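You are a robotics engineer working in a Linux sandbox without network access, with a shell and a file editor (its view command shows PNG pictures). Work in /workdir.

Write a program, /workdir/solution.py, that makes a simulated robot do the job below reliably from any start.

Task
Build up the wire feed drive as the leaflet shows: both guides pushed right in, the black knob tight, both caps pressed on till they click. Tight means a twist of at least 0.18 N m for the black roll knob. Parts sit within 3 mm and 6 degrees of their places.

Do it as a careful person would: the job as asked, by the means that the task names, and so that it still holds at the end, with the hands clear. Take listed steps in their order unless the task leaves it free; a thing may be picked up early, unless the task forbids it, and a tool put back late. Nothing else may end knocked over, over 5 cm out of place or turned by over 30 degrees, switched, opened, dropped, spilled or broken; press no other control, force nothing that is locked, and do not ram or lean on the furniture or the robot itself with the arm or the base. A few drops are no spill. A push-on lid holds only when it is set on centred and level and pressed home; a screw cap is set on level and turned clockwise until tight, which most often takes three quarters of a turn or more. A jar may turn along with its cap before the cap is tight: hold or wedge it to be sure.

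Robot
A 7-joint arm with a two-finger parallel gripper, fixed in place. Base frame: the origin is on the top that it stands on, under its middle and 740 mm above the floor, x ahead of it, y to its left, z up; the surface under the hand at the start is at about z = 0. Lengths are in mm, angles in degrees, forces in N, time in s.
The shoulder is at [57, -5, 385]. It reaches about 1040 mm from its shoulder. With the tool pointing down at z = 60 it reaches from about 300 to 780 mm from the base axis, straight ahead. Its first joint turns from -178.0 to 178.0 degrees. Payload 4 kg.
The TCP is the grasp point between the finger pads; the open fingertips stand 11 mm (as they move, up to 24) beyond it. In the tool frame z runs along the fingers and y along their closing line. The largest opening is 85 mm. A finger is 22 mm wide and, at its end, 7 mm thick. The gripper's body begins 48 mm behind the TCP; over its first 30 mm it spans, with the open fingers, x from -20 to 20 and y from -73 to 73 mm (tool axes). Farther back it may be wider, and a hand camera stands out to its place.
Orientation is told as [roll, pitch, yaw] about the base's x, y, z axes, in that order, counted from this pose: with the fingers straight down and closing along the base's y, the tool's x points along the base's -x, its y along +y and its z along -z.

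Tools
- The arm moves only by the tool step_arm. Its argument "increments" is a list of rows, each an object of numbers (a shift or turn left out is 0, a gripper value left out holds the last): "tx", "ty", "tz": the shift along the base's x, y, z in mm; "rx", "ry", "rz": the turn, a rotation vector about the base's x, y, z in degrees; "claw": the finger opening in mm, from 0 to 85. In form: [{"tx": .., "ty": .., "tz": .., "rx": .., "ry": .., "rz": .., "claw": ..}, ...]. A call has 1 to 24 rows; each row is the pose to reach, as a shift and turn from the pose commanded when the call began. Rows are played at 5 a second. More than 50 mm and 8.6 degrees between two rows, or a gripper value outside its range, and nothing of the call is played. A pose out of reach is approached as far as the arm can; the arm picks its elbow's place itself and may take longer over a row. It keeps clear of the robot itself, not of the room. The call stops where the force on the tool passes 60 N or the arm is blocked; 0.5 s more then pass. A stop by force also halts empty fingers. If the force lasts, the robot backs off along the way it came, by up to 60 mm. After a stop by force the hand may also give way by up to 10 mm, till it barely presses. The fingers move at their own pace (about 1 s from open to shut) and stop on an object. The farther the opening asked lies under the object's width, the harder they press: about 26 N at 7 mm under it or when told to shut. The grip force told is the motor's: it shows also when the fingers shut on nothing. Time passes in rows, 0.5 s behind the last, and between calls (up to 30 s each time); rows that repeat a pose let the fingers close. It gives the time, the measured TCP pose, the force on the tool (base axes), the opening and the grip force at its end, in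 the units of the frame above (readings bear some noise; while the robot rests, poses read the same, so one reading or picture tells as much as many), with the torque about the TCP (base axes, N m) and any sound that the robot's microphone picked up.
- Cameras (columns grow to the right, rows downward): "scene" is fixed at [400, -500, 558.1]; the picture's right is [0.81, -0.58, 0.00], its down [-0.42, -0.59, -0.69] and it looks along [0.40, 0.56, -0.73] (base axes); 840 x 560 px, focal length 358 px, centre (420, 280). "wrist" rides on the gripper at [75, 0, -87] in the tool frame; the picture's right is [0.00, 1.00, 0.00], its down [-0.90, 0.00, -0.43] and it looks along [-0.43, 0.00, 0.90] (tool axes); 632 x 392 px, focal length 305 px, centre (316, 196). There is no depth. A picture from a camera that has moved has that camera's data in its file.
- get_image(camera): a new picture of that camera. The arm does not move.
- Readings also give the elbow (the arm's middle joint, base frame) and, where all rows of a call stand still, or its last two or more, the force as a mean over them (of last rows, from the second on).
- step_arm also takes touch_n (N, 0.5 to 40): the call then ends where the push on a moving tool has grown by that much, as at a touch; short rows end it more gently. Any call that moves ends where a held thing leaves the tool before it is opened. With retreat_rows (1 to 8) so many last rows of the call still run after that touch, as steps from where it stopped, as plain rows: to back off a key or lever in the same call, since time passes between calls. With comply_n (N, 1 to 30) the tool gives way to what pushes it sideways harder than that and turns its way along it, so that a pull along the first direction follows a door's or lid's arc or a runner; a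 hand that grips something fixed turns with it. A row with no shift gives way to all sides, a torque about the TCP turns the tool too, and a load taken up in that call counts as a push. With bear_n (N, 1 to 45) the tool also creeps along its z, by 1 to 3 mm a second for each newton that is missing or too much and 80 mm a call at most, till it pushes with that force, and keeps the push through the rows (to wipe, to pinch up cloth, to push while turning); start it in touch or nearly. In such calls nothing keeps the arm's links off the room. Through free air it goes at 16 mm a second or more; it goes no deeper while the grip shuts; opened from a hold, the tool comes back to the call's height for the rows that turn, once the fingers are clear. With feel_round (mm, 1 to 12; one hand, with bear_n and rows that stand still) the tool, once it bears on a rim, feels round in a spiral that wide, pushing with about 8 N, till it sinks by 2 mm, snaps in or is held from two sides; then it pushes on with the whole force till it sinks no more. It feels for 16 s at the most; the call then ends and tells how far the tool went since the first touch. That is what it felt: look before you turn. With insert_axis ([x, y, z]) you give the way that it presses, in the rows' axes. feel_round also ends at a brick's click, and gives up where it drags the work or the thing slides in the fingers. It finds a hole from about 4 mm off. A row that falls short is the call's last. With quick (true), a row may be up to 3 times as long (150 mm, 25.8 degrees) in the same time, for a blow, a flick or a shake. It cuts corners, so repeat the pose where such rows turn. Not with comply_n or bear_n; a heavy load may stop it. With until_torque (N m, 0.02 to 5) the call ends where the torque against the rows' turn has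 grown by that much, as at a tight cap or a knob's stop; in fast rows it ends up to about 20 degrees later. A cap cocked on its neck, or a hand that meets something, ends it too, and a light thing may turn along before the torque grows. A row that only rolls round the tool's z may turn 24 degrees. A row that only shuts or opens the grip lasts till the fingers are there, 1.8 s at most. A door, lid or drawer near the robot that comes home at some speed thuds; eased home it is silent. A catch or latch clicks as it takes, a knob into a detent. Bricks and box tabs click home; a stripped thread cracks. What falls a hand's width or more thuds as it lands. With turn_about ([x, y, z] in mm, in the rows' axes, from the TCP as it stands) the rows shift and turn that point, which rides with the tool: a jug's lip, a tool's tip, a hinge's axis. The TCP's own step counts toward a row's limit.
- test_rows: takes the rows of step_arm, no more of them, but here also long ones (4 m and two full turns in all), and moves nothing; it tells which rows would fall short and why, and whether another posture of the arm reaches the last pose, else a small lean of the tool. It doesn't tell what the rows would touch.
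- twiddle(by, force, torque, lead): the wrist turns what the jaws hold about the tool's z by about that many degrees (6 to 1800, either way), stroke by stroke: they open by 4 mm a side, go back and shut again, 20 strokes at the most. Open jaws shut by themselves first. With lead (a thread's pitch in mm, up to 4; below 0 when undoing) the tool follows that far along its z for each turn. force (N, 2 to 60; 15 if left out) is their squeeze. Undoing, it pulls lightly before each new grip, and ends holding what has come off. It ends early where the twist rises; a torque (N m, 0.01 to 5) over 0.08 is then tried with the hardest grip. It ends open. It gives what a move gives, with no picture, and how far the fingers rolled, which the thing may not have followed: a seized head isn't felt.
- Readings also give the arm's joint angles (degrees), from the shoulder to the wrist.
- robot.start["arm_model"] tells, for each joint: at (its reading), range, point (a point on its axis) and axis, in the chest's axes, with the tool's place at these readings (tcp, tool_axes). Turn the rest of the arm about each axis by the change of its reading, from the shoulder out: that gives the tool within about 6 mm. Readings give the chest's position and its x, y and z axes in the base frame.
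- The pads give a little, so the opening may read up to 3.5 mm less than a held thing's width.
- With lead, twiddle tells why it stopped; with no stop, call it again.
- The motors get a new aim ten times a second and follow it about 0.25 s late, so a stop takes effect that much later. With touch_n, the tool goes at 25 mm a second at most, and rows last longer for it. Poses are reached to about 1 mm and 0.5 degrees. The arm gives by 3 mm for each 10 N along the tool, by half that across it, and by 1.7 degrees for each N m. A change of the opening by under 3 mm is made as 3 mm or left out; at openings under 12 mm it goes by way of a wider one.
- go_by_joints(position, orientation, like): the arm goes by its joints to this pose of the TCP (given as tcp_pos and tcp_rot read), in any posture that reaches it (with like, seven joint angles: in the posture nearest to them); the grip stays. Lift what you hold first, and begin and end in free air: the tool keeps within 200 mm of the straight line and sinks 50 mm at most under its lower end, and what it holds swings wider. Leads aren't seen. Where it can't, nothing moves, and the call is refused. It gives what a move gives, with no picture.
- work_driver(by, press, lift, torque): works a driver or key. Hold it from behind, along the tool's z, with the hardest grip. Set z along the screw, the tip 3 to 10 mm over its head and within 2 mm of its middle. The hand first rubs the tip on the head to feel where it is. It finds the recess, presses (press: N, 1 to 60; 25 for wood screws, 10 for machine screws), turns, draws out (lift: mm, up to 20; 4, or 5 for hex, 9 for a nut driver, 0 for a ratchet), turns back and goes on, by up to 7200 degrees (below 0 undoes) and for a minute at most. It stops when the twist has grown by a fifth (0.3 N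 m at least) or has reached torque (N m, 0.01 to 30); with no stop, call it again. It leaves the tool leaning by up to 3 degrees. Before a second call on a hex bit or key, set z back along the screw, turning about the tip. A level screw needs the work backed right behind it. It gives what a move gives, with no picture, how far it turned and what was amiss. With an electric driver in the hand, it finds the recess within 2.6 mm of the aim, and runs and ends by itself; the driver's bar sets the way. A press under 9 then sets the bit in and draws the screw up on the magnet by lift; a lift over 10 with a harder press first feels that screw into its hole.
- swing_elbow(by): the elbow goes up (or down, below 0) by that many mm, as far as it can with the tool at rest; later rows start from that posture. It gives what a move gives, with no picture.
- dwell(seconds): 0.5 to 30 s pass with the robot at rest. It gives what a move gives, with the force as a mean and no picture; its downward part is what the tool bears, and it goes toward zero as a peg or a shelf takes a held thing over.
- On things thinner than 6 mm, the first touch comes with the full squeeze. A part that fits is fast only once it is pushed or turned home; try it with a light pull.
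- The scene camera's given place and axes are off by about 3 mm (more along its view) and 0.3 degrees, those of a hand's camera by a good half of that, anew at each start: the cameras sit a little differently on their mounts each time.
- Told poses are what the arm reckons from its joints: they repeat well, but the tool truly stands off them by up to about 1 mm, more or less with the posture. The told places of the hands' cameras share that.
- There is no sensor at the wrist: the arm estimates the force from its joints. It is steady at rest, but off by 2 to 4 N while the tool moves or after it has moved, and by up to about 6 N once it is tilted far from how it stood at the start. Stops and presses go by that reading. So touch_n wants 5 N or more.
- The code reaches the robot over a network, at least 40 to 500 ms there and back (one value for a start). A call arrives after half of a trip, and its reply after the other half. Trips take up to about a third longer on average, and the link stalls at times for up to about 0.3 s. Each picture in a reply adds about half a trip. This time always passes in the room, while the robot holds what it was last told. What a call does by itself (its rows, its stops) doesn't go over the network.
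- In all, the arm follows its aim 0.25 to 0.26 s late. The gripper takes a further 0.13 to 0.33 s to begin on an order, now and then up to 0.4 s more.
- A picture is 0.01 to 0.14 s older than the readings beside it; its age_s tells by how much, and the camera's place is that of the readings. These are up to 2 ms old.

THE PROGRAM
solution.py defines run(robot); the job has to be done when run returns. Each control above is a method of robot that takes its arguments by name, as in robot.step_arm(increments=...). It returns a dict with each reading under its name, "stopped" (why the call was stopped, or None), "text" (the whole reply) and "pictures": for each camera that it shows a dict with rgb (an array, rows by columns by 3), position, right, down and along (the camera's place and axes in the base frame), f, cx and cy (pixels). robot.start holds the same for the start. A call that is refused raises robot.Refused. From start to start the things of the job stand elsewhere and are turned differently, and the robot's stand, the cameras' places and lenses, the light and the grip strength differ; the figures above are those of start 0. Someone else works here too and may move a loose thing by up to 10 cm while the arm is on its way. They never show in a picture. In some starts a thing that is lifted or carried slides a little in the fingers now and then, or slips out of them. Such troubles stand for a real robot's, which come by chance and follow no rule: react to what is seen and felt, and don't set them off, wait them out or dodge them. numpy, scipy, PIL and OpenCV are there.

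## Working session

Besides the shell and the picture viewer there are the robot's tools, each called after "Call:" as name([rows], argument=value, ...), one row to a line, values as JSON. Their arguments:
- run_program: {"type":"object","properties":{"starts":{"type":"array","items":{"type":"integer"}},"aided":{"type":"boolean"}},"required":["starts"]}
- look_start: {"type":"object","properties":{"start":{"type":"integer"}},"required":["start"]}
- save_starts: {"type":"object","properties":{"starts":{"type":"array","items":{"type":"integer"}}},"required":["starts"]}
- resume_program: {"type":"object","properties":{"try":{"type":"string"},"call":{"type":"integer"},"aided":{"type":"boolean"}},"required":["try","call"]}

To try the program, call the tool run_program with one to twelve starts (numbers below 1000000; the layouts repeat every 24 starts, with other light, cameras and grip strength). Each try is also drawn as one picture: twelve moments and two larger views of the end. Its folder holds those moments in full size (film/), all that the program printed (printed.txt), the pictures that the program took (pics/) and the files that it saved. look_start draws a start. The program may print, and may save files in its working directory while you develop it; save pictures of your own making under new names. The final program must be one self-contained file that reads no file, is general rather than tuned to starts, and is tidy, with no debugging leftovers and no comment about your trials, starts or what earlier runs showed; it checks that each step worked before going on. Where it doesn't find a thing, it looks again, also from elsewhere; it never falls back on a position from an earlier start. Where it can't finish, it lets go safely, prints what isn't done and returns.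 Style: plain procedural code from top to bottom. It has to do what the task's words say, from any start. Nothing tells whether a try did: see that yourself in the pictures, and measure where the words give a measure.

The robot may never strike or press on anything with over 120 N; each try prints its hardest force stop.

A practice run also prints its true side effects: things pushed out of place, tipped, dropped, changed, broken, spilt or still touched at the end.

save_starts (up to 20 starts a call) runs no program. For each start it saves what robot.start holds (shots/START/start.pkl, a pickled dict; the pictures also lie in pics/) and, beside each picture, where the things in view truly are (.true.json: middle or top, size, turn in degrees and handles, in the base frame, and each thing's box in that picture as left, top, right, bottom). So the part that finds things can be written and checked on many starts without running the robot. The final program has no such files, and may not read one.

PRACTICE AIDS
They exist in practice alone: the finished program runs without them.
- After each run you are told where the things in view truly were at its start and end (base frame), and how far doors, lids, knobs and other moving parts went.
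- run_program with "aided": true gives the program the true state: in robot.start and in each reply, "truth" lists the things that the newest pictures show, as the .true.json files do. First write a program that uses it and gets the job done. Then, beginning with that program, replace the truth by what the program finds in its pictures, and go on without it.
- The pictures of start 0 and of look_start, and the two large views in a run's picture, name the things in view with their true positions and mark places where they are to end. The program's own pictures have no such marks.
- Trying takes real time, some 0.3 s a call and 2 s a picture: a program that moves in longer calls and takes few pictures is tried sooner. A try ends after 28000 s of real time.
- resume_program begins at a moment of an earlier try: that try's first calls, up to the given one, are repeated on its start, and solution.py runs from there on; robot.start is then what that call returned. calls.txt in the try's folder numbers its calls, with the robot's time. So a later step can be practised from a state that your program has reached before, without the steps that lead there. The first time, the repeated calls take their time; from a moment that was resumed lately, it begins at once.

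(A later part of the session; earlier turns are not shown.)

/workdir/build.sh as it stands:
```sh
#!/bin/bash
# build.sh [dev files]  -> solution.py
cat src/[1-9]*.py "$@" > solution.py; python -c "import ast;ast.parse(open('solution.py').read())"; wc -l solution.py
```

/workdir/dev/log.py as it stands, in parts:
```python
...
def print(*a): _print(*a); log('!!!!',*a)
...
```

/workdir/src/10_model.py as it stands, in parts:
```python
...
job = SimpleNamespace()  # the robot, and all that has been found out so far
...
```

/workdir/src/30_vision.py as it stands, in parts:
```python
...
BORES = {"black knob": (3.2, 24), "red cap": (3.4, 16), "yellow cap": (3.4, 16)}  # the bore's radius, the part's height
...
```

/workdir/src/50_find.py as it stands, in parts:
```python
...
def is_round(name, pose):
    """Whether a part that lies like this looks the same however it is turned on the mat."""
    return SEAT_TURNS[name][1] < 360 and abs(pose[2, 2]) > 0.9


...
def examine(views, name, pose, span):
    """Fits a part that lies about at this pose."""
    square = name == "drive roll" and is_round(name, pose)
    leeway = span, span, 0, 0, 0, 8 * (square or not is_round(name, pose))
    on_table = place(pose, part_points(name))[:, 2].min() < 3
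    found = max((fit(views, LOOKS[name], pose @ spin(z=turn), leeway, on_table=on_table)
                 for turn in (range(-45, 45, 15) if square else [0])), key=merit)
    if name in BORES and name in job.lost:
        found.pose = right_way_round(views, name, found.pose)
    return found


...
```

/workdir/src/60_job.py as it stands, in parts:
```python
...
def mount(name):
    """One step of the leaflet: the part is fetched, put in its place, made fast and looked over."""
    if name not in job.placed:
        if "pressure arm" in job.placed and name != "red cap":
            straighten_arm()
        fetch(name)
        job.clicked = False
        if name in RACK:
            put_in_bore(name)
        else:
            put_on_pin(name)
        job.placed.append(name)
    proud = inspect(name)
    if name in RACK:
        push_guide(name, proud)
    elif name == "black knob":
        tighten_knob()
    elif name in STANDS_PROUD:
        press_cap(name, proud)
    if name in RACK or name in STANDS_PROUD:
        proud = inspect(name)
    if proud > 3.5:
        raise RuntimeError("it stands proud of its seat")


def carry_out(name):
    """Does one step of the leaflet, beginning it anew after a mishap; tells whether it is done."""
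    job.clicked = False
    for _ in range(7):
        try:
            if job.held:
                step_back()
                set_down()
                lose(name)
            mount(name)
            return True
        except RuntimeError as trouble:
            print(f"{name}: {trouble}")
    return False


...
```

```bash
cd /workdir && grep -E "!!!!|DROPPED|grip |SEARCH|SET_DOWN|examine|sightings|SIGHTED|END|INHAND" runs/027_start32/log.txt | cut -c1-230
```

```text
SEARCH black knob t193 cpu0
  sightings black knob 1 [([-51.0, -80.4, 24.0], 180, 'seen1.00 edges0.39 col0.69 ap0.98'), ([-44.8, -92.3, 14.7], 90, 'seen1.00 edges0.39 col0.66 ap0.98'), ([-45.3, -88.2, 9.7], 62, 'seen1.00 edges0.41 col0.63 ap1.00')] TRUE [-52
  sightings black knob 2 [([-46.0, -88.3, 9.7], 62, 'seen1.00 edges0.46 col0.67 ap0.98'), ([-45.8, -88.1, 9.7], 62, 'seen1.00 edges0.44 col0.67 ap0.98'), ([-47.1, -89.1, 9.7], 62, 'seen1.00 edges0.39 col0.67 ap0.98')] TRUE [-52.0,
  grip tier=1 turn45 w30 tilt39 room3.9 open44 at [-46.0, -88.3, 9.7] slant62
  examine black knob seen0.88 edges0.68 col0.80 ap0.97 moved [0.1 0. ] 0 TRUE [-52.0, -80.1, 15.0] tool[-5.1, -0.7, 78.6] yaw-157 tilt62
  grip tier=2 turn120 w30 tilt28 room7.2 open44 at [-57.6, -70.6, 21.0] slant118
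  examine black knob seen1.00 edges0.35 col0.77 ap0.97 moved [-1.   2.4] 1 TRUE [-52.0, -80.1, 15.0] tool[-3.8, -0.5, 74.4] yaw-157 tilt62
  grip tier=2 turn60 w30 tilt40 room6.8 open44 at [-48.0, -83.6, 9.7] slant62
  examine black knob seen1.00 edges0.56 col0.81 ap1.00 moved [1.4 2.6] 1 TRUE [-52.0, -80.1, 15.0] tool[-9.8, -0.5, 73.1] yaw-157 tilt62
SET_DOWN t253 cpu21
  grip tier=1 turn60 w30 tilt35 room21.7 open44 at [-60.0, -120.0, 15.0] slant90
  examine black knob seen1.00 edges0.64 col0.74 ap1.00 moved [ 0.2 -0.1] 0 TRUE [-71.9, -124.2, 15.0] tool[-3.4, -0.3, 72.8] yaw-72 tilt90
SET_DOWN t285 cpu26
!!!! black knob: it slipped out of the fingers
SEARCH black knob t290 cpu27
  DROPPED black knob from [-66.9, -134.2, 42.6] TRUE [-70.9, -131.2, 12.0] tool[-34.7, -4.3, 146.0] yaw-84 tilt0
  sightings black knob 1 [([-70.8, -130.8, 0.0], 0, 'seen1.00 edges0.85 col0.91 ap1.00'), ([-71.2, -130.9, 0.0], 0, 'seen1.00 edges0.47 col0.94 ap1.00'), ([-59.4, -138.6, 14.7], 90, 'seen1.00 edges0.42 col0.86 ap0.96')] TRUE [-70.
  sightings black knob 2 [([-70.9, -131.0, 0.0], 0, 'seen1.00 edges0.72 col0.83 ap1.00'), ([-63.1, -120.2, 14.7], 90, 'seen1.00 edges0.26 col0.85 ap0.98'), ([-59.5, -137.0, 9.7], 62, 'seen1.00 edges0.27 col0.82 ap1.00')] TRUE [-70
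  grip tier=0 turn165 w30 tilt0 room19.4 open44 at [-70.9, -131.0, 0.0] slant0
  examine black knob seen1.00 edges0.40 col0.75 ap1.00 moved [-0.2 -0.3] 0 TRUE [-70.9, -131.2, 12.0] tool[0.1, -0.1, 76.5] yaw-84 tilt0
  INHAND black knob seen0.76 edges0.68 col0.98 ap0.38 [-0.35 -0.16  0.  ] [-0. -0.  0.] TRUE [-0.1, -21.0, 134.0] tool[0.4, -0.1, 20.8] yaw110 tilt0
  SIGHTED black knob seen1.00 edges0.57 col0.99 ap0.15 proud 8.8 yaw 0.0 TRUE [-0.3, -20.5, 101.9] tool[0.5, 0.2, 76.5] yaw110 tilt0
  SIGHTED black knob seen1.00 edges0.49 col0.92 ap0.57 proud 0.8 yaw 0.0 TRUE [0.2, -21.2, 96.1] tool[-0.4, -0.2, 80.2] yaw105 tilt0
  grip tier=0 turn180 w15 tilt0 room6.4 open29 at [201.3, 10.3, 18.3] slant0
  examine blue guide seen1.00 edges0.85 col0.91 ap1.00 moved [-0.2 -0.4] 0 TRUE [207.1, 10.2, 18.1] tool[20.2, -0.0, 73.5] yaw-90 tilt90
  INHAND blue guide seen0.69 edges0.81 col0.78 ap1.00 [0.31 0.16 0.  ] [ 0.  0. -0.] TRUE [-87.9, -0.3, 112.1] tool[20.0, 0.1, 18.4] yaw-143 tilt90
  SIGHTED blue guide seen1.00 edges0.52 col0.85 ap0.83 proud -0.0 yaw 0.0 TRUE [-45.9, -0.3, 78.1] tool[20.8, 0.5, 73.3] yaw-169 tilt90
  SIGHTED blue guide seen1.00 edges0.52 col0.82 ap0.79 proud 0.0 yaw 0.0 TRUE [-45.9, -0.3, 78.1] tool[46.9, 0.1, 75.5] yaw-15 tilt89
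  grip tier=0 turn180 w15 tilt0 room6.4 open29 at [209.0, -49.3, 18.3] slant0
  examine brass guide seen1.00 edges0.69 col0.91 ap1.00 moved [0.1 0.6] 2 TRUE [203.2, -49.9, 18.1] tool[20.2, -0.9, 73.5] yaw90 tilt90
  INHAND brass guide seen0.69 edges0.78 col0.83 ap1.00 [-0.61 -0.14 -0.  ] [-0. -0.  0.] TRUE [88.1, -0.0, 113.1] tool[19.8, -0.3, 18.4] yaw10 tilt90
  SIGHTED brass guide seen1.00 edges0.37 col0.85 ap0.84 proud 0.2 yaw -0.0 TRUE [46.1, -0.1, 78.1] tool[22.0, -0.1, 73.4] yaw9 tilt90
  SIGHTED brass guide seen1.00 edges0.35 col0.85 ap0.80 proud 0.1 yaw -0.0 TRUE [46.1, -0.1, 78.1] tool[46.1, 0.5, 74.3] yaw-92 tilt90
  grip tier=0 turn75 w22 tilt0 room75.8 open36 at [20.9, -299.2, 0.1] slant0
  examine pressure arm seen1.00 edges0.51 col0.79 ap1.00 moved [-0.6 -0.5] 0 TRUE [18.5, -236.2, 20.1] tool[-10.0, -62.2, 71.4] yaw99 tilt0
  INHAND pressure arm seen0.82 edges0.66 col0.99 ap0.24 [-0.68 -0.09  0.  ] [-0.   0.   0.3] TRUE [8.1, 24.8, 129.1] tool[-8.9, -63.0, 16.8] yaw0 tilt0
  SIGHTED pressure arm seen1.00 edges0.80 col0.99 ap0.34 proud 0.3 yaw 0.3 TRUE [7.9, 25.4, 81.9] tool[-9.0, -62.5, 69.9] yaw0 tilt0
  grip tier=1 turn90 w22 tilt10 room4.2 open36 at [24.1, 65.9, -0.1] slant0
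  examine red cap seen0.65 edges0.49 col0.91 ap1.00 moved [-0.1  0.2] 0 TRUE [23.8, 65.4, 7.9] tool[5.0, 0.6, 75.6] yaw-60 tilt0
SEARCH red cap t844 cpu67
  sightings red cap 1 [([24.0, 66.7, 0.0], 0, 'seen1.00 edges0.70 col1.00 ap1.00'), ([24.1, 66.7, 0.0], 0, 'seen1.00 edges0.51 col1.00 ap1.00'), ([18.5, 59.9, 11.0], 90, 'seen1.00 edges0.49 col0.97 ap0.94')] TRUE [23.8, 65.4, 7.9]
  sightings red cap 1 [([24.0, 66.6, -0.1], 0, 'seen1.00 edges0.69 col1.00 ap1.00'), ([24.1, 66.7, -0.1], 0, 'seen1.00 edges0.51 col1.00 ap1.00'), ([20.9, 58.8, 10.9], 90, 'seen1.00 edges0.51 col0.97 ap0.93')] TRUE [23.8, 65.4, 7.
  grip tier=1 turn0 w22 tilt10 room4.9 open36 at [24.0, 66.6, -0.1] slant0
  examine red cap seen0.66 edges0.52 col0.95 ap1.00 moved [-0.5 -0.2] 0 TRUE [23.8, 65.4, 7.9] tool[5.5, 0.7, 75.2] yaw-60 tilt0
SET_DOWN t908 cpu90
  grip tier=0 turn90 w22 tilt0 room6.0 open36 at [20.0, -120.0, -0.1] slant0
  examine red cap seen1.00 edges0.77 col0.92 ap1.00 moved [-0.3  0. ] 0 TRUE [20.1, -119.6, 7.9] tool[0.3, 0.3, 73.3] yaw76 tilt0
!!!! red cap: it slipped out of the fingers
SEARCH red cap t957 cpu94
  DROPPED red cap from [-0.1, -79.6, 35.9] TRUE [53.1, -85.6, 10.9] tool[-42.7, 52.6, 143.7] yaw70 tilt85
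  sightings red cap 1 [([61.0, -86.4, 11.0], 90, 'seen1.00 edges0.79 col0.96 ap1.00'), ([45.4, -84.9, 11.0], 90, 'seen1.00 edges0.66 col0.95 ap1.00'), ([52.9, -85.5, 16.0], 180, 'seen1.00 edges0.56 col0.90 ap1.00')] TRUE [53.1, -8
  sightings red cap 2 [([61.3, -86.3, 10.9], 90, 'seen1.00 edges0.78 col0.95 ap1.00'), ([61.4, -86.1, 10.9], 90, 'seen1.00 edges0.78 col0.95 ap1.00'), ([61.2, -86.6, 10.9], 90, 'seen1.00 edges0.76 col0.95 ap1.00')] TRUE [53.1, -85
  grip tier=2 turn0 w16 tilt20 room17.1 open30 at [61.3, -86.3, 10.9] slant90
  examine red cap seen1.00 edges0.81 col0.96 ap1.00 moved [-0.1  0. ] 0 TRUE [53.1, -85.6, 10.9] tool[-0.7, -0.8, 73.7] yaw70 tilt85
SET_DOWN t1006 cpu100
  grip tier=1 turn75 w22 tilt38 room6.0 open36 at [20.0, -120.0, 10.9] slant90
  examine red cap seen1.00 edges0.69 col0.94 ap1.00 moved [-0.  0.] 0 TRUE [13.1, -119.6, 10.9] tool[-0.3, -0.6, 79.6] yaw70 tilt85
SET_DOWN t1030 cpu102
  grip tier=0 turn255 w22 tilt0 room63.5 open36 at [-60.0, -190.0, -0.1] slant0
  examine red cap seen1.00 edges0.80 col0.93 ap1.00 moved [-0.5 -0.9] -0 TRUE [-60.7, -190.7, 7.9] tool[-1.3, 0.7, 72.8] yaw58 tilt0
!!!! red cap: it slipped out of the fingers
SEARCH red cap t1076 cpu107
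  DROPPED red cap from [-61.5, -151.6, 34.1] TRUE [-38.9, -76.7, 10.9] tool[30.2, 23.1, 178.3] yaw45 tilt85
  sightings red cap 1 [([-44.2, -70.1, 11.0], 90, 'seen1.00 edges0.68 col0.99 ap1.00'), ([-35.3, -83.3, 11.0], 90, 'seen1.00 edges0.60 col0.98 ap1.00'), ([-34.4, -71.1, 11.0], 90, 'seen1.00 edges0.62 col0.97 ap1.00')] TRUE [-38.9,
  sightings red cap 2 [([-43.8, -69.3, 10.9], 90, 'seen1.00 edges0.65 col0.92 ap1.00'), ([-43.8, -69.3, 10.9], 90, 'seen1.00 edges0.65 col0.91 ap1.00'), ([-44.6, -69.5, 10.9], 90, 'seen1.00 edges0.61 col0.92 ap1.00')] TRUE [-38.9,
  grip tier=1 turn285 w22 tilt56 room7.0 open36 at [-43.8, -69.3, 10.9] slant90
  examine red cap seen1.00 edges0.83 col0.99 ap1.00 moved [0. 0.] 0 TRUE [-38.9, -76.7, 10.9] tool[-5.9, 0.1, 77.8] yaw45 tilt85
SET_DOWN t1115 cpu112
  grip tier=0 turn300 w22 tilt0 room7.6 open36 at [-20.0, -120.0, -0.1] slant0
  examine red cap seen1.00 edges0.73 col0.98 ap1.00 moved [ 0.3 -0.4] -0 TRUE [-19.9, -119.7, 7.9] tool[-0.3, 0.4, 72.8] yaw175 tilt0
  INHAND red cap seen0.80 edges0.82 col0.99 ap1.00 [ 0.16 -0.21 -0.  ] [-0.  0.  0.] TRUE [-55.1, 31.3, 131.9] tool[1.0, 0.4, 18.1] yaw-143 tilt0
  SIGHTED red cap seen1.00 edges0.75 col0.99 ap1.00 proud 1.4 yaw 0.0 TRUE [-55.0, 32.0, 95.7] tool[-0.3, -0.2, 69.9] yaw-143 tilt0
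  SIGHTED red cap seen1.00 edges0.73 col0.98 ap0.99 proud 1.1 yaw 0.0 TRUE [-54.9, 32.0, 94.7] tool[-0.4, -0.1, 87.6] yaw-143 tilt0
  grip tier=0 turn60 w30 tilt0 room5.1 open44 at [133.3, 55.8, -0.3] slant0
  examine pressure roller seen1.00 edges0.83 col0.91 ap1.00 moved [ 0.  -0.2] 0 TRUE [133.1, 55.3, 5.7] tool[4.5, 0.3, 75.0] yaw-54 tilt0
!!!! pressure roller: it slipped out of the fingers
SEARCH pressure roller t1221 cpu118
  DROPPED pressure roller from [133.2, 55.7, 34.6] TRUE [140.1, 54.4, 5.7] tool[-41.0, 6.6, 149.8] yaw-50 tilt0
  sightings pressure roller 1 [([140.2, 55.2, 0.0], 0, 'seen1.00 edges0.88 col0.99 ap1.00'), ([146.3, 58.9, 14.7], 90, 'seen1.00 edges0.55 col0.96 ap0.54'), ([147.3, 53.3, 14.7], 90, 'seen1.00 edges0.53 col0.97 ap0.54')] TRUE [140
  sightings pressure roller 2 [([140.1, 54.8, -0.3], 0, 'seen1.00 edges0.84 col0.93 ap1.00'), ([145.7, 50.7, 14.4], 90, 'seen1.00 edges0.50 col0.93 ap0.68'), ([144.3, 49.0, 14.4], 90, 'seen1.00 edges0.48 col0.93 ap0.69')] TRUE [14
  grip tier=0 turn255 w30 tilt0 room11.7 open44 at [140.1, 54.8, -0.3] slant0
  examine pressure roller seen1.00 edges0.78 col0.88 ap1.00 moved [-0.1 -0. ] 0 TRUE [140.1, 54.4, 5.7] tool[3.2, -0.5, 74.9] yaw-50 tilt0
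!!!! pressure roller: it slipped out of the fingers
SEARCH pressure roller t1298 cpu125
  sightings pressure roller 1 [([133.6, -72.8, 0.0], 0, 'seen1.00 edges0.82 col0.95 ap1.00'), ([137.9, -75.0, 14.7], 90, 'seen1.00 edges0.63 col0.96 ap0.55'), ([127.8, -68.5, 14.7], 90, 'seen1.00 edges0.54 col0.95 ap0.56')] 
  sightings pressure roller 2 [([133.8, -73.3, -0.3], 0, 'seen1.00 edges0.82 col0.87 ap0.97'), ([126.3, -69.1, 14.4], 90, 'seen1.00 edges0.46 col0.88 ap0.77'), ([125.6, -66.1, 14.4], 90, 'seen1.00 edges0.41 col0.84 ap0.80')] 
  grip tier=0 turn270 w30 tilt0 room18.3 open44 at [133.8, -73.3, -0.3] slant0
  examine pressure roller seen1.00 edges0.80 col0.85 ap1.00 moved [0.1 0.2] 0 
  DROPPED pressure roller from [131.6, -96.1, 33.6] TRUE [0.1, 15.1, 116.7] tool[4.0, -0.1, 20.7] yaw94 tilt180
  INHAND pressure roller seen0.88 edges0.82 col0.99 ap0.00 [-0.42 -0.07  0.  ] [0. 0. 0.] TRUE [0.1, 15.1, 116.7] tool[4.0, -0.1, 20.7] yaw94 tilt180
  SIGHTED pressure roller seen1.00 edges0.76 col1.00 ap0.00 proud 0.4 yaw -0.0 TRUE [-0.1, 16.2, 78.1] tool[3.1, 0.1, 73.6] yaw94 tilt180
  grip tier=0 turn30 w18 tilt0 room15.5 open32 at [129.0, -159.0, 0.1] slant0
  examine yellow cap seen1.00 edges0.76 col1.00 ap1.00 moved [1.  0.3] 0 TRUE [129.1, -158.6, 8.1] tool[-0.2, 0.9, 72.5] yaw-32 tilt0
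  INHAND yellow cap seen0.79 edges0.86 col0.93 ap1.00 [ 0.47 -0.05  0.  ] [-0.  0. -0.] TRUE [-0.1, 15.2, 130.1] tool[0.4, 0.2, 18.2] yaw28 tilt0
  SIGHTED yellow cap seen1.00 edges0.76 col0.97 ap1.00 proud 1.9 yaw -0.0 TRUE [-1.3, 15.4, 94.1] tool[0.6, 0.8, 70.0] yaw28 tilt0
  SIGHTED yellow cap seen1.00 edges0.77 col0.99 ap1.00 proud 0.7 yaw 0.0 TRUE [-0.5, 15.2, 93.2] tool[-0.2, -0.2, 87.0] yaw28 tilt0
  grip tier=0 turn0 w6 tilt0 room5.6 open20 at [-146.0, 50.5, 0.2] slant0
  examine tensioner seen1.00 edges0.62 col0.74 ap0.97 moved [0.1 0.1] 0 TRUE [-179.4, 8.9, 10.2] tool[-23.2, 0.2, 73.3] yaw141 tilt0
  INHAND tensioner seen0.63 edges0.75 col0.90 ap0.10 [-0.47 -0.08 -0.  ] [-0. -0. -0.] TRUE [72.5, 21.4, 132.2] tool[-23.1, 0.4, 18.9] yaw0 tilt0
  SIGHTED tensioner seen0.93 edges0.72 col0.92 ap0.04 proud 0.3 yaw -0.5 TRUE [71.4, 22.3, 94.4] tool[-24.1, 0.7, 72.0] yaw0 tilt0
END t1475
```

```bash
cd /workdir && awk '/MOUNT red cap/{c++} c==1' runs/027_start32/log.txt | head -22 | cut -c1-220; echo; sed -n 1,32p runs/027_start32/log.txt | cut -c1-200 | grep -v sightings
```

```text
MOUNT red cap t818 cpu46
TAKE red cap t818 cpu46
  grip tier=1 turn90 w22 tilt10 room4.2 open36 at [24.1, 65.9, -0.1] slant0
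  look p026 t844.2 H[24.2, 83.2, 81.5] F[0.3, -0.9, 1.8] w35.9  
  examine red cap seen0.65 edges0.49 col0.91 ap1.00 moved [-0.1  0.2] 0 TRUE [23.8, 65.4, 7.9] tool[5.0, 0.6, 75.6] yaw-60 tilt0
SEARCH red cap t844 cpu67
  look p027 t861.3 H[24.3, 35.8, 158.5] F[-1.8, 0.3, 0.9] w85.0  
  sightings red cap 1 [([24.0, 66.7, 0.0], 0, 'seen1.00 edges0.70 col1.00 ap1.00'), ([24.1, 66.7, 0.0], 0, 'seen1.00 edges0.51 col1.00 ap1.00'), ([18.5, 59.9, 11.0], 90, 'seen1.00 edges0.49 col0.97 ap0.94')] TRUE [23.8, 
  sightings red cap 1 [([24.0, 66.6, -0.1], 0, 'seen1.00 edges0.69 col1.00 ap1.00'), ([24.1, 66.7, -0.1], 0, 'seen1.00 edges0.51 col1.00 ap1.00'), ([20.9, 58.8, 10.9], 90, 'seen1.00 edges0.51 col0.97 ap0.93')] TRUE [23.8
TAKE red cap t861 cpu69
  grip tier=1 turn0 w22 tilt10 room4.9 open36 at [24.0, 66.6, -0.1] slant0
  look p028 t900.6 H[24.5, 84.1, 80.9] F[-0.5, -0.6, 2.6] w36.3  
  examine red cap seen0.66 edges0.52 col0.95 ap1.00 moved [-0.5 -0.2] 0 TRUE [23.8, 65.4, 7.9] tool[5.5, 0.7, 75.2] yaw-60 tilt0
    move {'touch_n': 8} to [24.2, 74.2, 27.5] t904.4 H[24.6, 73.8, 27.4] F[-0.4, -1.5, 0.7] w36.3  
SET_DOWN t908 cpu90
    swing [47, 45, 0, 86, -9, 57, 138] t910.6 H[24.6, 73.7, 172.8] F[-1.4, 0.0, 2.0] w21.4  
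    swing [82, 37, 2, 104, 10, 45, -133] t925.0 H[14.2, -125.7, 173.2] F[-0.9, -0.9, 1.1] w21.4  
    swing [82, 51, 2, 106, 15, 30, -139] t926.5 H[15.2, -125.4, 57.1] F[-0.3, -0.9, 1.2] w21.4  
    move {'touch_n': 6} to [14.6, -125.5, 22.4] t929.7 H[14.4, -125.5, 27.4] F[-0.3, -1.5, 2.2] w21.4  stopped in row 13: TOUCH; the commanded pose now lies on the row's lin
TAKE red cap t932 cpu92
  grip tier=0 turn90 w22 tilt0 room6.0 open36 at [20.0, -120.0, -0.1] slant0
  look p029 t941.0 H[19.9, -120.0, 81.2] F[-0.8, -1.3, 1.9] w35.5  

STATE 1 t 193.2
MOUNT black knob t193 cpu0
SEARCH black knob t193 cpu0
  look p001 t208.0 H[-33.2, -130.0, 158.3] F[-0.6, 0.8, 1.4] w85.0  
  look p002 t210.6 H[-51.4, -110.2, 108.8] F[-1.6, -0.3, 0.7] w85.0  
  look p003 t215.4 H[-99.1, -94.7, 100.1] F[-0.1, -0.3, 1.7] w85.0  
TAKE black knob t215 cpu8
  grip tier=1 turn45 w30 tilt39 room3.9 open44 at [-46.0, -88.3, 9.7] slant62
  look p004 t229.8 H[-100.6, -84.2, 76.9] F[-1.1, -0.5, 1.3] w44.1  
  examine black knob seen0.88 edges0.68 col0.80 ap0.97 moved [0.1 0. ] 0 TRUE [-52.0, -80.1, 15.0] tool[-5.1, -0.7, 78.6] yaw-157 tilt62
TAKE black knob t230 cpu13
  grip tier=2 turn120 w30 tilt28 room7.2 open44 at [-57.6, -70.6, 21.0] slant118
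  look p005 t236.0 H[-79.5, -100.6, 81.2] F[-0.1, -0.2, 1.3] w44.1  
  examine black knob seen1.00 edges0.35 col0.77 ap0.97 moved [-1.   2.4] 1 TRUE [-52.0, -80.1, 15.0] tool[-3.8, -0.5, 74.4] yaw-157 tilt62
TAKE black knob t236 cpu15
  grip tier=2 turn60 w30 tilt40 room6.8 open44 at [-48.0, -83.6, 9.7] slant62
  look p006 t245.8 H[-72.4, -116.8, 75.7] F[-1.1, -0.1, 0.1] w44.1  
  examine black knob seen1.00 edges0.56 col0.81 ap1.00 moved [1.4 2.6] 1 TRUE [-52.0, -80.1, 15.0] tool[-9.8, -0.5, 73.1] yaw-157 tilt62
    move {'touch_n': 8} to [-58.9, -89.3, 34.0] t249.7 H[-58.6, -89.4, 34.2] F[-0.4, 0.6, 0.1] w44.1  
SET_DOWN t253 cpu21
    swing [77, 53, 0, 94, 1, 33, 29] t266.2 H[-75.9, -125.5, 66.4] F[0.1, -0.6, 1.3] w29.2  
    move {'touch_n': 6} to [-76.2, -124.9, 31.5] t269.3 H[-76.4, -125.2, 37.8] F[-0.5, -0.2, 1.7] w29.2  stopped in row 13: TOUCH; the commanded pose now lies on the row's lin
TAKE black knob t272 cpu25
  grip tier=1 turn60 w30 tilt35 room21.7 open44 at [-60.0, -120.0, 15.0] slant90
  look p007 t277.7 H[-114.6, -136.9, 72.7] F[0.3, -0.9, 0.2] w43.3  
  examine black knob seen1.00 edges0.64 col0.74 ap1.00 moved [ 0.2 -0.1] 0 TRUE [-71.9, -124.2, 15.0] tool[-3.4, -0.3, 72.8] yaw-72 tilt90
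    move {'touch_n': 8} to [-84.2, -126.8, 27.5] t281.7 H[-84.2, -127.3, 27.5] F[-0.4, -0.4, 1.2] w43.3  
SET_DOWN t285 cpu26
    swing FAILED from [85, 77, 1, 44, 10, 92, 18] to [81, 64, -12, 73, 26, 64, -21] [-87.1, -137.0, 62.7] at [81, 64, -11, 73, 26, 63, -20] [-0.1  0.  -0. ] t289.5 H[-87.3, -137.4, 62.7] F[-0.3, -0.9,
!!!! black knob: it slipped out of the fingers
```

```bash
cd /workdir && python - <<'E'
p='src/50_find.py'; s=open(p).read()
s=s.replace('''    if name in BORES and name in job.lost:
''','''    if name in BORES and name in job.lost and (name != "black knob" or is_round(name, pose)):
''')
open(p,'w').write(s)
p='src/60_job.py'; s=open(p).read()
s=s.replace('''    job.clicked = False
    for _ in range(7):
        try:''','''    job.clicked, patience = False, 6
    while patience > 0:
        try:''')
s=s.replace('''            print(f"{name}: {trouble}")
''','''            print(f"{name}: {trouble}")
            patience -= 0.4 if "fingers" in str(trouble) else 1
''')
open(p,'w').write(s)
E
./build.sh dev/log.py; grep -n "fingers" src/*.py | grep RuntimeError
```

```text
1500 solution.py
src/20_motion.py:62:        raise RuntimeError("it slipped out of the fingers")
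src/60_job.py:19:        raise RuntimeError("the fingers can't get at it")
src/60_job.py:119:            raise RuntimeError("it has shifted in the fingers")
src/60_job.py:253:            raise RuntimeError("the fingers didn't close on it")
```

Call:
run_program(starts=[48,49,50,51,52,53,54,55,56,57,58,59], aided=true)

```text
start 48: the program ran to its end; ended at 1286 s after 455 calls; force stops 0; side effects: none; picture: runs/028_start48/film.png
truly, at the start (base frame, mm): square-bored drive roll middle [493.0, -171.0, 6.0], turned 29.0 degrees; pressure arm middle [788.0, -243.0, 20.0], turned -138.0 degrees; pressure roller middle [669.0, -256.0, 6.0], turned -135.0 degrees; blue inlet guide middle [313.0, -305.0, 18.0], turned 90.0 degrees; brass outlet guide middle [317.0, -245.0, 18.0], turned -90.0 degrees; orange-knobbed tensioner middle [601.0, -21.0, 10.0], turned -85.0 degrees; black roll knob middle [448.0, -49.0, 12.0], turned 57.0 degrees; red pivot cap middle [293.0, -161.0, 8.0], turned 146.0 degrees; yellow axle cap middle [359.0, -177.0, 8.0], turned -61.0 degrees; light switch rocker middle [600.0, -636.0, 453.0], turned to 7.0 degrees (shut -7.0, open 7.0); feed drive leaflet middle [605.0, -514.0, 133.0], turned 179.0 degrees; red tray middle [130.0, -250.0, 12.0], turned 180.0 degrees
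truly, at the end (base frame, mm): square-bored drive roll middle [520.0, -274.0, 78.0], turned 90.0 degrees; pressure arm middle [512.0, -319.0, 82.0], turned -180.0 degrees; pressure roller middle [520.0, -311.0, 78.0], turned 127.0 degrees; blue inlet guide middle [566.0, -295.0, 78.0], turned -179.0 degrees; brass outlet guide middle [474.0, -295.0, 78.0], turned 90.0 degrees; orange-knobbed tensioner middle [448.0, -316.0, 94.0], turned 180.0 degrees; black roll knob middle [520.0, -274.0, 96.0], turned 100.0 degrees; red pivot cap middle [575.0, -327.0, 95.0], turned 161.0 degrees; yellow axle cap middle [520.0, -311.0, 93.0], turned -32.0 degrees; feed drive leaflet middle [605.0, -514.0, 133.0], turned 179.0 degrees; red tray middle [130.0, -250.0, 12.0], turned 180.0 degrees
truly, parts that move: light switch rocker turns from -7 (shut) to 7 (open) degrees: 7 at the start, 7 to 7 on the way, 7 at the end
drive roll: it slipped out of the fingers
drive roll: it slipped out of the fingers
brass guide: it slipped out of the fingers
brass guide: it slipped out of the fingers
pressure roller: it slipped out of the fingers
pressure roller: it slipped out of the fingers
yellow cap: it slipped out of the fingers
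tensioner: it slipped out of the fingers
The wire feed drive is built up.

start 49: the program ran to its end; ended at 767 s after 307 calls; force stops 0; side effects: none; picture: runs/028_start49/film.png
truly, at the start (base frame, mm): square-bored drive roll middle [817.0, -197.0, 6.0], turned 43.0 degrees; pressure arm middle [611.0, -54.0, 20.0], turned -174.0 degrees; pressure roller middle [371.0, -156.0, 6.0], turned 84.0 degrees; blue inlet guide middle [313.0, -305.0, 18.0], turned 90.0 degrees; brass outlet guide middle [317.0, -245.0, 18.0], turned -90.0 degrees; orange-knobbed tensioner middle [797.0, -311.0, 10.0], turned -121.0 degrees; black roll knob middle [687.0, -257.0, 12.0], turned -48.0 degrees; red pivot cap middle [299.0, -167.0, 8.0], turned -169.0 degrees; yellow axle cap middle [442.0, -111.0, 8.0], turned 24.0 degrees
truly, at the end (base frame, mm): square-bored drive roll middle [520.0, -275.0, 78.0], turned 90.0 degrees; pressure arm middle [511.0, -319.0, 82.0], turned -180.0 degrees; pressure roller middle [520.0, -310.0, 78.0], turned 84.0 degrees; blue inlet guide middle [566.0, -295.0, 78.0], turned 175.0 degrees; brass outlet guide middle [474.0, -295.0, 78.0], turned 90.0 degrees; orange-knobbed tensioner middle [448.0, -317.0, 94.0], turned 180.0 degrees; black roll knob middle [520.0, -275.0, 96.0], turned 6.0 degrees; red pivot cap middle [575.0, -327.0, 95.0], turned -154.0 degrees; yellow axle cap middle [520.0, -311.0, 93.0], turned 10.0 degrees; feed drive leaflet middle [610.0, -489.0, 133.0], turned 179.0 degrees; red tray middle [130.0, -250.0, 12.0], turned 180.0 degrees; light switch rocker middle [600.0, -636.0, 453.0], turned to 7.0 degrees (shut -7.0, open 7.0)
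truly, parts that move: light switch rocker turns from -7 (shut) to 7 (open) degrees: 7 at the start, 7 to 7 on the way, 7 at the end
The wire feed drive is built up.

start 50: the program ran to its end; ended at 938 s after 340 calls; force stops 0; side effects: none; picture: runs/028_start50/film.png
truly, at the start (base frame, mm): square-bored drive roll middle [180.0, 624.0, 6.0], turned -113.0 degrees; pressure arm middle [248.0, 456.0, 20.0], turned -82.0 degrees; pressure roller middle [208.0, 284.0, 6.0], turned 178.0 degrees; blue inlet guide middle [355.0, 213.0, 18.0], turned -180.0 degrees; brass outlet guide middle [295.0, 217.0, 18.0], turned 0.0 degrees; orange-knobbed tensioner middle [307.0, 670.0, 10.0], turned -171.0 degrees; black roll knob middle [114.0, 475.0, 12.0], turned -132.0 degrees; red pivot cap middle [177.0, 469.0, 8.0], turned -23.0 degrees; yellow axle cap middle [274.0, 305.0, 8.0], turned -47.0 degrees
truly, at the end (base frame, mm): square-bored drive roll middle [324.0, 420.0, 78.0], turned 0.0 degrees; pressure arm middle [369.0, 412.0, 82.0], turned -90.0 degrees; pressure roller middle [361.0, 420.0, 78.0], turned 178.0 degrees; blue inlet guide middle [345.0, 466.0, 78.0], turned -88.0 degrees; brass outlet guide middle [345.0, 374.0, 78.0], turned 180.0 degrees; orange-knobbed tensioner middle [367.0, 348.0, 94.0], turned -90.0 degrees; black roll knob middle [324.0, 420.0, 96.0], turned 59.0 degrees; red pivot cap middle [377.0, 475.0, 95.0], turned -22.0 degrees; yellow axle cap middle [361.0, 420.0, 93.0], turned 73.0 degrees; feed drive leaflet middle [527.0, 460.0, 133.0], turned -93.0 degrees; red tray middle [300.0, 30.0, 12.0], turned -90.0 degrees
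drive roll: it slipped out of the fingers
tensioner: it slipped out of the fingers
tensioner: it slipped out of the fingers
The wire feed drive is built up.

start 51: the program ran to its end; ended at 842 s after 334 calls; force stops 0; side effects: none; picture: runs/028_start51/film.png
truly, at the start (base frame, mm): square-bored drive roll middle [661.0, 426.0, 6.0], turned -55.0 degrees; pressure arm middle [763.0, 343.0, 20.0], turned 80.0 degrees; pressure roller middle [606.0, 322.0, 6.0], turned 98.0 degrees; blue inlet guide middle [437.0, 6.0, 18.0], turned 135.0 degrees; brass outlet guide middle [397.0, 51.0, 18.0], turned -45.0 degrees; orange-knobbed tensioner middle [534.0, 393.0, 10.0], turned 148.0 degrees; black roll knob middle [472.0, 215.0, 12.0], turned -101.0 degrees; red pivot cap middle [405.0, 230.0, 8.0], turned -114.0 degrees; yellow axle cap middle [372.0, 193.0, 8.0], turned 156.0 degrees; feed drive leaflet middle [712.0, -23.0, 133.0], turned -135.0 degrees; torch leaflet middle [335.0, -363.0, 133.0], turned -135.0 degrees; light switch rocker middle [874.0, -25.0, 453.0], turned to 7.0 degrees (shut -7.0, open 7.0); red tray middle [269.0, -85.0, 12.0], turned -135.0 degrees
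truly, at the end (base frame, mm): square-bored drive roll middle [562.0, 174.0, 78.0], turned 44.0 degrees; pressure arm middle [588.0, 136.0, 82.0], turned -135.0 degrees; pressure roller middle [588.0, 149.0, 78.0], turned 98.0 degrees; blue inlet guide middle [609.0, 192.0, 78.0], turned -149.0 degrees; brass outlet guide middle [544.0, 127.0, 78.0], turned 135.0 degrees; orange-knobbed tensioner middle [541.0, 93.0, 94.0], turned -135.0 degrees; black roll knob middle [562.0, 173.0, 96.0], turned -75.0 degrees; red pivot cap middle [638.0, 175.0, 95.0], turned -144.0 degrees; yellow axle cap middle [588.0, 148.0, 93.0], turned 146.0 degrees; feed drive leaflet middle [712.0, -23.0, 133.0], turned -135.0 degrees; red tray middle [269.0, -85.0, 12.0], turned -135.0 degrees; light switch rocker middle [874.0, -25.0, 453.0], turned to 7.0 degrees (shut -7.0, open 7.0)
truly, parts that move: light switch rocker turns from -7 (shut) to 7 (open) degrees: 7 at the start, 7 to 7 on the way, 7 at the end; door lever turns from 0 (shut) to 40 (open) degrees: -0 at the start, -0 to -0 on the way, -0 at the end
The wire feed drive is built up.

start 52: the program ran to its end; ended at 884 s after 325 calls; force stops 0; side effects: none; picture: runs/028_start52/film.png
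truly, at the start (base frame, mm): square-bored drive roll middle [376.0, 514.0, 6.0], turned 107.0 degrees; pressure arm middle [183.0, 566.0, 20.0], turned 18.0 degrees; pressure roller middle [271.0, 486.0, 6.0], turned -33.0 degrees; blue inlet guide middle [355.0, 163.0, 18.0], turned -180.0 degrees; brass outlet guide middle [295.0, 167.0, 18.0], turned 0.0 degrees; orange-knobbed tensioner middle [385.0, 638.0, 10.0], turned 178.0 degrees; black roll knob middle [217.0, 401.0, 12.0], turned 121.0 degrees; red pivot cap middle [185.0, 307.0, 8.0], turned 128.0 degrees; yellow axle cap middle [247.0, 353.0, 8.0], turned 3.0 degrees; light switch rocker middle [685.0, 450.0, 453.0], turned to 7.0 degrees (shut -7.0, open 7.0); feed drive leaflet middle [530.0, 405.0, 133.0], turned -89.0 degrees
truly, at the end (base frame, mm): square-bored drive roll middle [324.0, 370.0, 78.0], turned 90.0 degrees; pressure arm middle [368.0, 362.0, 82.0], turned -91.0 degrees; pressure roller middle [359.0, 371.0, 78.0], turned 162.0 degrees; blue inlet guide middle [345.0, 416.0, 78.0], turned -120.0 degrees; brass outlet guide middle [345.0, 324.0, 78.0], turned 2.0 degrees; orange-knobbed tensioner middle [367.0, 299.0, 94.0], turned -90.0 degrees; black roll knob middle [324.0, 370.0, 96.0], turned 67.0 degrees; red pivot cap middle [377.0, 425.0, 95.0], turned 100.0 degrees; yellow axle cap middle [360.0, 371.0, 93.0], turned 17.0 degrees; feed drive leaflet middle [530.0, 405.0, 133.0], turned -89.0 degrees; red tray middle [300.0, -20.0, 12.0], turned -90.0 degrees; light switch rocker middle [685.0, 450.0, 453.0], turned to 7.0 degrees (shut -7.0, open 7.0); cream swirl ring middle [205.0, -60.0, 8.0], turned -90.0 degrees
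truly, parts that move: light switch rocker turns from -7 (shut) to 7 (open) degrees: 7 at the start, 7 to 7 on the way, 7 at the end
The wire feed drive is built up.

start 53: the program ran to its end; ended at 1075 s after 391 calls; force stops 0; side effects: none; picture: runs/028_start53/film.png
truly, at the start (base frame, mm): square-bored drive roll middle [638.0, 37.0, 6.0], turned 114.0 degrees; pressure arm middle [531.0, 391.0, 20.0], turned -121.0 degrees; pressure roller middle [399.0, 156.0, 6.0], turned 177.0 degrees; blue inlet guide middle [366.0, -136.0, 18.0], turned 135.0 degrees; brass outlet guide middle [327.0, -91.0, 18.0], turned -45.0 degrees; orange-knobbed tensioner middle [653.0, 228.0, 10.0], turned 173.0 degrees; black roll knob middle [538.0, 169.0, 12.0], turned -131.0 degrees; red pivot cap middle [256.0, 55.0, 8.0], turned 52.0 degrees; yellow axle cap middle [351.0, 25.0, 8.0], turned -40.0 degrees; feed drive leaflet middle [717.0, -87.0, 133.0], turned -136.0 degrees; light switch rocker middle [803.0, -167.0, 453.0], turned to 7.0 degrees (shut -7.0, open 7.0); red tray middle [198.0, -226.0, 12.0], turned -135.0 degrees; torch leaflet middle [264.0, -505.0, 133.0], turned -135.0 degrees
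truly, at the end (base frame, mm): square-bored drive roll middle [491.0, 32.0, 78.0], turned 45.0 degrees; pressure arm middle [517.0, -6.0, 82.0], turned -135.0 degrees; pressure roller middle [517.0, 6.0, 78.0], turned 162.0 degrees; blue inlet guide middle [538.0, 50.0, 78.0], turned -150.0 degrees; brass outlet guide middle [473.0, -15.0, 78.0], turned 134.0 degrees; orange-knobbed tensioner middle [470.0, -48.0, 94.0], turned -135.0 degrees; black roll knob middle [491.0, 32.0, 96.0], turned 57.0 degrees; red pivot cap middle [567.0, 34.0, 95.0], turned -53.0 degrees; yellow axle cap middle [517.0, 6.0, 93.0], turned -137.0 degrees; feed drive leaflet middle [717.0, -87.0, 133.0], turned -136.0 degrees; red tray middle [198.0, -226.0, 12.0], turned -135.0 degrees; light switch rocker middle [803.0, -167.0, 453.0], turned to 7.0 degrees (shut -7.0, open 7.0); cream swirl ring middle [102.0, -187.0, 8.0], turned -135.0 degrees
truly, parts that move: light switch rocker turns from -7 (shut) to 7 (open) degrees: 7 at the start, 7 to 7 on the way, 7 at the end
pressure arm: it slipped out of the fingers
yellow cap: it slipped out of the fingers
yellow cap: it slipped out of the fingers
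yellow cap: it slipped out of the fingers
The wire feed drive is built up.

start 54: the program ran to its end; ended at 1681 s after 439 calls; force stops 0; side effects: none; picture: runs/028_start54/film.png
truly, at the start (base frame, mm): square-bored drive roll middle [664.0, 346.0, 6.0], turned -65.0 degrees; pressure arm middle [660.0, 545.0, 20.0], turned -45.0 degrees; pressure roller middle [503.0, -77.0, 6.0], turned -74.0 degrees; blue inlet guide middle [437.0, 6.0, 18.0], turned 135.0 degrees; brass outlet guide middle [397.0, 51.0, 18.0], turned -45.0 degrees; orange-knobbed tensioner middle [463.0, 394.0, 10.0], turned 157.0 degrees; black roll knob middle [599.0, 373.0, 12.0], turned -104.0 degrees; red pivot cap middle [488.0, 271.0, 8.0], turned 172.0 degrees; yellow axle cap middle [381.0, 101.0, 8.0], turned 71.0 degrees
truly, at the end (base frame, mm): square-bored drive roll middle [561.0, 174.0, 78.0], turned -135.0 degrees; pressure arm middle [587.0, 136.0, 82.0], turned -135.0 degrees; pressure roller middle [424.0, 32.0, 10.0], turned -60.0 degrees; blue inlet guide middle [609.0, 192.0, 78.0], turned -128.0 degrees; brass outlet guide middle [544.0, 127.0, 78.0], turned -45.0 degrees; orange-knobbed tensioner middle [463.0, 394.0, 10.0], turned 157.0 degrees; black roll knob middle [562.0, 174.0, 96.0], turned 153.0 degrees; red pivot cap middle [638.0, 175.0, 95.0], turned 171.0 degrees; yellow axle cap middle [381.0, 101.0, 8.0], turned 71.0 degrees; feed drive leaflet middle [757.0, 69.0, 133.0], turned -138.0 degrees; red tray middle [269.0, -85.0, 12.0], turned -135.0 degrees; cream swirl ring middle [173.0, -46.0, 8.0], turned -135.0 degrees; torch leaflet middle [335.0, -363.0, 133.0], turned -135.0 degrees; copper torch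 nozzle middle [127.0, -92.0, 13.0], turned -135.0 degrees
pressure roller: it slipped out of the fingers
pressure roller: it slipped out of the fingers
pressure roller: the fingers can't get at it
pressure roller: the fingers can't get at it
pressure roller: the fingers can't get at it
pressure roller: the fingers can't get at it
pressure roller: the fingers can't get at it
pressure roller: the fingers can't get at it
pressure roller: the fingers can't get at it
pressure roller: the fingers can't get at it
pressure roller: the fingers can't get at it
pressure roller: the fingers can't get at it
pressure roller: the fingers can't get at it
pressure roller: the fingers can't get at it
pressure roller: the fingers can't get at it
Not done: pressure roller, yellow cap, tensioner.

start 55: the program ran to its end; ended at 795 s after 326 calls; force stops 0; side effects: none; picture: runs/028_start55/film.png
truly, at the start (base frame, mm): square-bored drive roll middle [785.0, 280.0, 6.0], turned 7.0 degrees; pressure arm middle [684.0, 437.0, 20.0], turned -121.0 degrees; pressure roller middle [439.0, 169.0, 6.0], turned -120.0 degrees; blue inlet guide middle [437.0, 6.0, 18.0], turned 135.0 degrees; brass outlet guide middle [397.0, 51.0, 18.0], turned -45.0 degrees; orange-knobbed tensioner middle [550.0, 319.0, 10.0], turned -158.0 degrees; black roll knob middle [542.0, 228.0, 12.0], turned 81.0 degrees; red pivot cap middle [449.0, 231.0, 8.0], turned 124.0 degrees; yellow axle cap middle [349.0, 174.0, 8.0], turned 58.0 degrees
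truly, at the end (base frame, mm): square-bored drive roll middle [562.0, 174.0, 78.0], turned -135.0 degrees; pressure arm middle [588.0, 136.0, 82.0], turned -135.0 degrees; pressure roller middle [588.0, 149.0, 78.0], turned -120.0 degrees; blue inlet guide middle [609.0, 192.0, 78.0], turned -144.0 degrees; brass outlet guide middle [544.0, 126.0, 78.0], turned 135.0 degrees; orange-knobbed tensioner middle [540.0, 93.0, 94.0], turned -135.0 degrees; black roll knob middle [562.0, 173.0, 96.0], turned 153.0 degrees; red pivot cap middle [638.0, 175.0, 95.0], turned 124.0 degrees; yellow axle cap middle [588.0, 148.0, 93.0], turned 43.0 degrees; feed drive leaflet middle [653.0, -28.0, 133.0], turned -127.0 degrees; red tray middle [269.0, -85.0, 12.0], turned -135.0 degrees; light switch rocker middle [874.0, -25.0, 453.0], turned to 7.0 degrees (shut -7.0, open 7.0); cream swirl ring middle [173.0, -46.0, 8.0], turned -135.0 degrees
truly, parts that move: light switch rocker turns from -7 (shut) to 7 (open) degrees: 7 at the start, 7 to 7 on the way, 7 at the end
The wire feed drive is built up.

start 56: the program ran to its end; ended at 880 s after 332 calls; force stops 0; side effects: none; picture: runs/028_start56/film.png
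truly, at the start (base frame, mm): square-bored drive roll middle [187.0, 606.0, 6.0], turned 92.0 degrees; pressure arm middle [59.0, 402.0, 20.0], turned 9.0 degrees; pressure roller middle [350.0, 287.0, 6.0], turned -144.0 degrees; blue inlet guide middle [305.0, 213.0, 18.0], turned -180.0 degrees; brass outlet guide middle [245.0, 217.0, 18.0], turned 0.0 degrees; orange-knobbed tensioner middle [304.0, 599.0, 10.0], turned 51.0 degrees; black roll knob middle [144.0, 473.0, 12.0], turned -63.0 degrees; red pivot cap middle [360.0, 396.0, 8.0], turned -150.0 degrees; yellow axle cap middle [136.0, 291.0, 8.0], turned -122.0 degrees; feed drive leaflet middle [501.0, 405.0, 133.0], turned -89.0 degrees; light switch rocker middle [635.0, 500.0, 453.0], turned to 7.0 degrees (shut -7.0, open 7.0)
truly, at the end (base frame, mm): square-bored drive roll middle [274.0, 420.0, 78.0], turned -90.0 degrees; pressure arm middle [319.0, 412.0, 82.0], turned -90.0 degrees; pressure roller middle [310.0, 420.0, 78.0], turned -40.0 degrees; blue inlet guide middle [295.0, 466.0, 78.0], turned -137.0 degrees; brass outlet guide middle [295.0, 374.0, 78.0], turned 0.0 degrees; orange-knobbed tensioner middle [316.0, 348.0, 94.0], turned -90.0 degrees; black roll knob middle [274.0, 420.0, 96.0], turned 143.0 degrees; red pivot cap middle [327.0, 475.0, 95.0], turned 120.0 degrees; yellow axle cap middle [310.0, 420.0, 93.0], turned -63.0 degrees; feed drive leaflet middle [501.0, 405.0, 133.0], turned -89.0 degrees; red tray middle [250.0, 30.0, 12.0], turned -90.0 degrees; light switch rocker middle [635.0, 500.0, 453.0], turned to 7.0 degrees (shut -7.0, open 7.0)
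truly, parts that move: light switch rocker turns from -7 (shut) to 7 (open) degrees: 7 at the start, 7 to 7 on the way, 7 at the end
brass guide: it slipped out of the fingers
The wire feed drive is built up.

start 57: the program ran to its end; ended at 856 s after 335 calls; force stops 0; side effects: none; picture: runs/028_start57/film.png
truly, at the start (base frame, mm): square-bored drive roll middle [209.0, 338.0, 6.0], turned 164.0 degrees; pressure arm middle [275.0, 589.0, 20.0], turned -89.0 degrees; pressure roller middle [407.0, 321.0, 6.0], turned -60.0 degrees; blue inlet guide middle [355.0, 263.0, 18.0], turned -180.0 degrees; brass outlet guide middle [295.0, 267.0, 18.0], turned 0.0 degrees; orange-knobbed tensioner middle [390.0, 724.0, 10.0], turned 130.0 degrees; black roll knob middle [146.0, 466.0, 12.0], turned -55.0 degrees; red pivot cap middle [253.0, 461.0, 8.0], turned -49.0 degrees; yellow axle cap middle [248.0, 396.0, 8.0], turned 144.0 degrees; feed drive leaflet middle [566.0, 465.0, 133.0], turned -91.0 degrees; red tray middle [300.0, 80.0, 12.0], turned -90.0 degrees; cream swirl ring middle [205.0, 40.0, 8.0], turned -90.0 degrees
truly, at the end (base frame, mm): square-bored drive roll middle [324.0, 470.0, 78.0], turned 90.0 degrees; pressure arm middle [369.0, 461.0, 82.0], turned -90.0 degrees; pressure roller middle [360.0, 470.0, 78.0], turned -30.0 degrees; blue inlet guide middle [345.0, 516.0, 78.0], turned -83.0 degrees; brass outlet guide middle [345.0, 424.0, 78.0], turned 0.0 degrees; orange-knobbed tensioner middle [366.0, 398.0, 94.0], turned -90.0 degrees; black roll knob middle [325.0, 470.0, 96.0], turned -120.0 degrees; red pivot cap middle [377.0, 525.0, 95.0], turned -33.0 degrees; yellow axle cap middle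 [360.0, 470.0, 93.0], turned 114.0 degrees; feed drive leaflet middle [566.0, 465.0, 133.0], turned -91.0 degrees; red tray middle [300.0, 80.0, 12.0], turned -90.0 degrees; light switch rocker middle [686.0, 550.0, 453.0], turned to 7.0 degrees (shut -7.0, open 7.0); cream swirl ring middle [205.0, 40.0, 8.0], turned -90.0 degrees
truly, parts that move: light switch rocker turns from -7 (shut) to 7 (open) degrees: 7 at the start, 7 to 7 on the way, 7 at the end
The wire feed drive is built up.

start 58: the program ran to its end; ended at 984 s after 368 calls; force stops 0; side effects: none; picture: runs/028_start58/film.png
truly, at the start (base frame, mm): square-bored drive roll middle [287.0, 705.0, 6.0], turned 62.0 degrees; pressure arm middle [183.0, 647.0, 20.0], turned -92.0 degrees; pressure roller middle [95.0, 299.0, 6.0], turned -68.0 degrees; blue inlet guide middle [305.0, 313.0, 18.0], turned -180.0 degrees; brass outlet guide middle [245.0, 317.0, 18.0], turned 0.0 degrees; orange-knobbed tensioner middle [378.0, 846.0, 10.0], turned -81.0 degrees; black roll knob middle [149.0, 517.0, 12.0], turned 15.0 degrees; red pivot cap middle [54.0, 517.0, 8.0], turned -1.0 degrees; yellow axle cap middle [82.0, 433.0, 8.0], turned -175.0 degrees; feed drive leaflet middle [523.0, 520.0, 133.0], turned -90.0 degrees; torch leaflet middle [494.0, -20.0, 133.0], turned -90.0 degrees; red tray middle [250.0, 130.0, 12.0], turned -90.0 degrees
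truly, at the end (base frame, mm): square-bored drive roll middle [275.0, 520.0, 78.0], turned 89.0 degrees; pressure arm middle [318.0, 512.0, 82.0], turned -90.0 degrees; pressure roller middle [310.0, 520.0, 78.0], turned -23.0 degrees; blue inlet guide middle [295.0, 566.0, 78.0], turned -121.0 degrees; brass outlet guide middle [295.0, 474.0, 78.0], turned 0.0 degrees; orange-knobbed tensioner middle [316.0, 447.0, 94.0], turned -90.0 degrees; black roll knob middle [274.0, 520.0, 96.0], turned -48.0 degrees; red pivot cap middle [327.0, 575.0, 95.0], turned -31.0 degrees; yellow axle cap middle [310.0, 520.0, 93.0], turned -149.0 degrees; feed drive leaflet middle [523.0, 520.0, 133.0], turned -90.0 degrees; red tray middle [250.0, 130.0, 12.0], turned -90.0 degrees; cream swirl ring middle [155.0, 90.0, 8.0], turned -90.0 degrees
pressure arm: it slipped out of the fingers
yellow cap: it has shifted in the fingers
The wire feed drive is built up.

start 59: the program ran to its end; ended at 751 s after 290 calls; force stops 0; side effects: none; picture: runs/028_start59/film.png
truly, at the start (base frame, mm): square-bored drive roll middle [169.0, 672.0, 6.0], turned -5.0 degrees; pressure arm middle [214.0, 408.0, 20.0], turned -168.0 degrees; pressure roller middle [343.0, 564.0, 6.0], turned 143.0 degrees; blue inlet guide middle [355.0, 163.0, 18.0], turned -180.0 degrees; brass outlet guide middle [295.0, 167.0, 18.0], turned 0.0 degrees; orange-knobbed tensioner middle [65.0, 503.0, 10.0], turned 175.0 degrees; black roll knob middle [124.0, 314.0, 12.0], turned 104.0 degrees; red pivot cap middle [224.0, 261.0, 8.0], turned -29.0 degrees; yellow axle cap middle [193.0, 302.0, 8.0], turned -166.0 degrees
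truly, at the end (base frame, mm): square-bored drive roll middle [325.0, 370.0, 78.0], turned 180.0 degrees; pressure arm middle [369.0, 362.0, 82.0], turned -90.0 degrees; pressure roller middle [360.0, 370.0, 78.0], turned 128.0 degrees; blue inlet guide middle [345.0, 416.0, 78.0], turned -106.0 degrees; brass outlet guide middle [345.0, 324.0, 78.0], turned 180.0 degrees; orange-knobbed tensioner middle [367.0, 298.0, 94.0], turned -90.0 degrees; black roll knob middle [324.0, 370.0, 96.0], turned 150.0 degrees; red pivot cap middle [377.0, 425.0, 95.0], turned -29.0 degrees; yellow axle cap middle [361.0, 370.0, 93.0], turned 180.0 degrees; feed drive leaflet middle [517.0, 356.0, 133.0], turned -99.0 degrees; red tray middle [300.0, -20.0, 12.0], turned -90.0 degrees; cream swirl ring middle [205.0, -60.0, 8.0], turned -90.0 degrees
The wire feed drive is built up.
```

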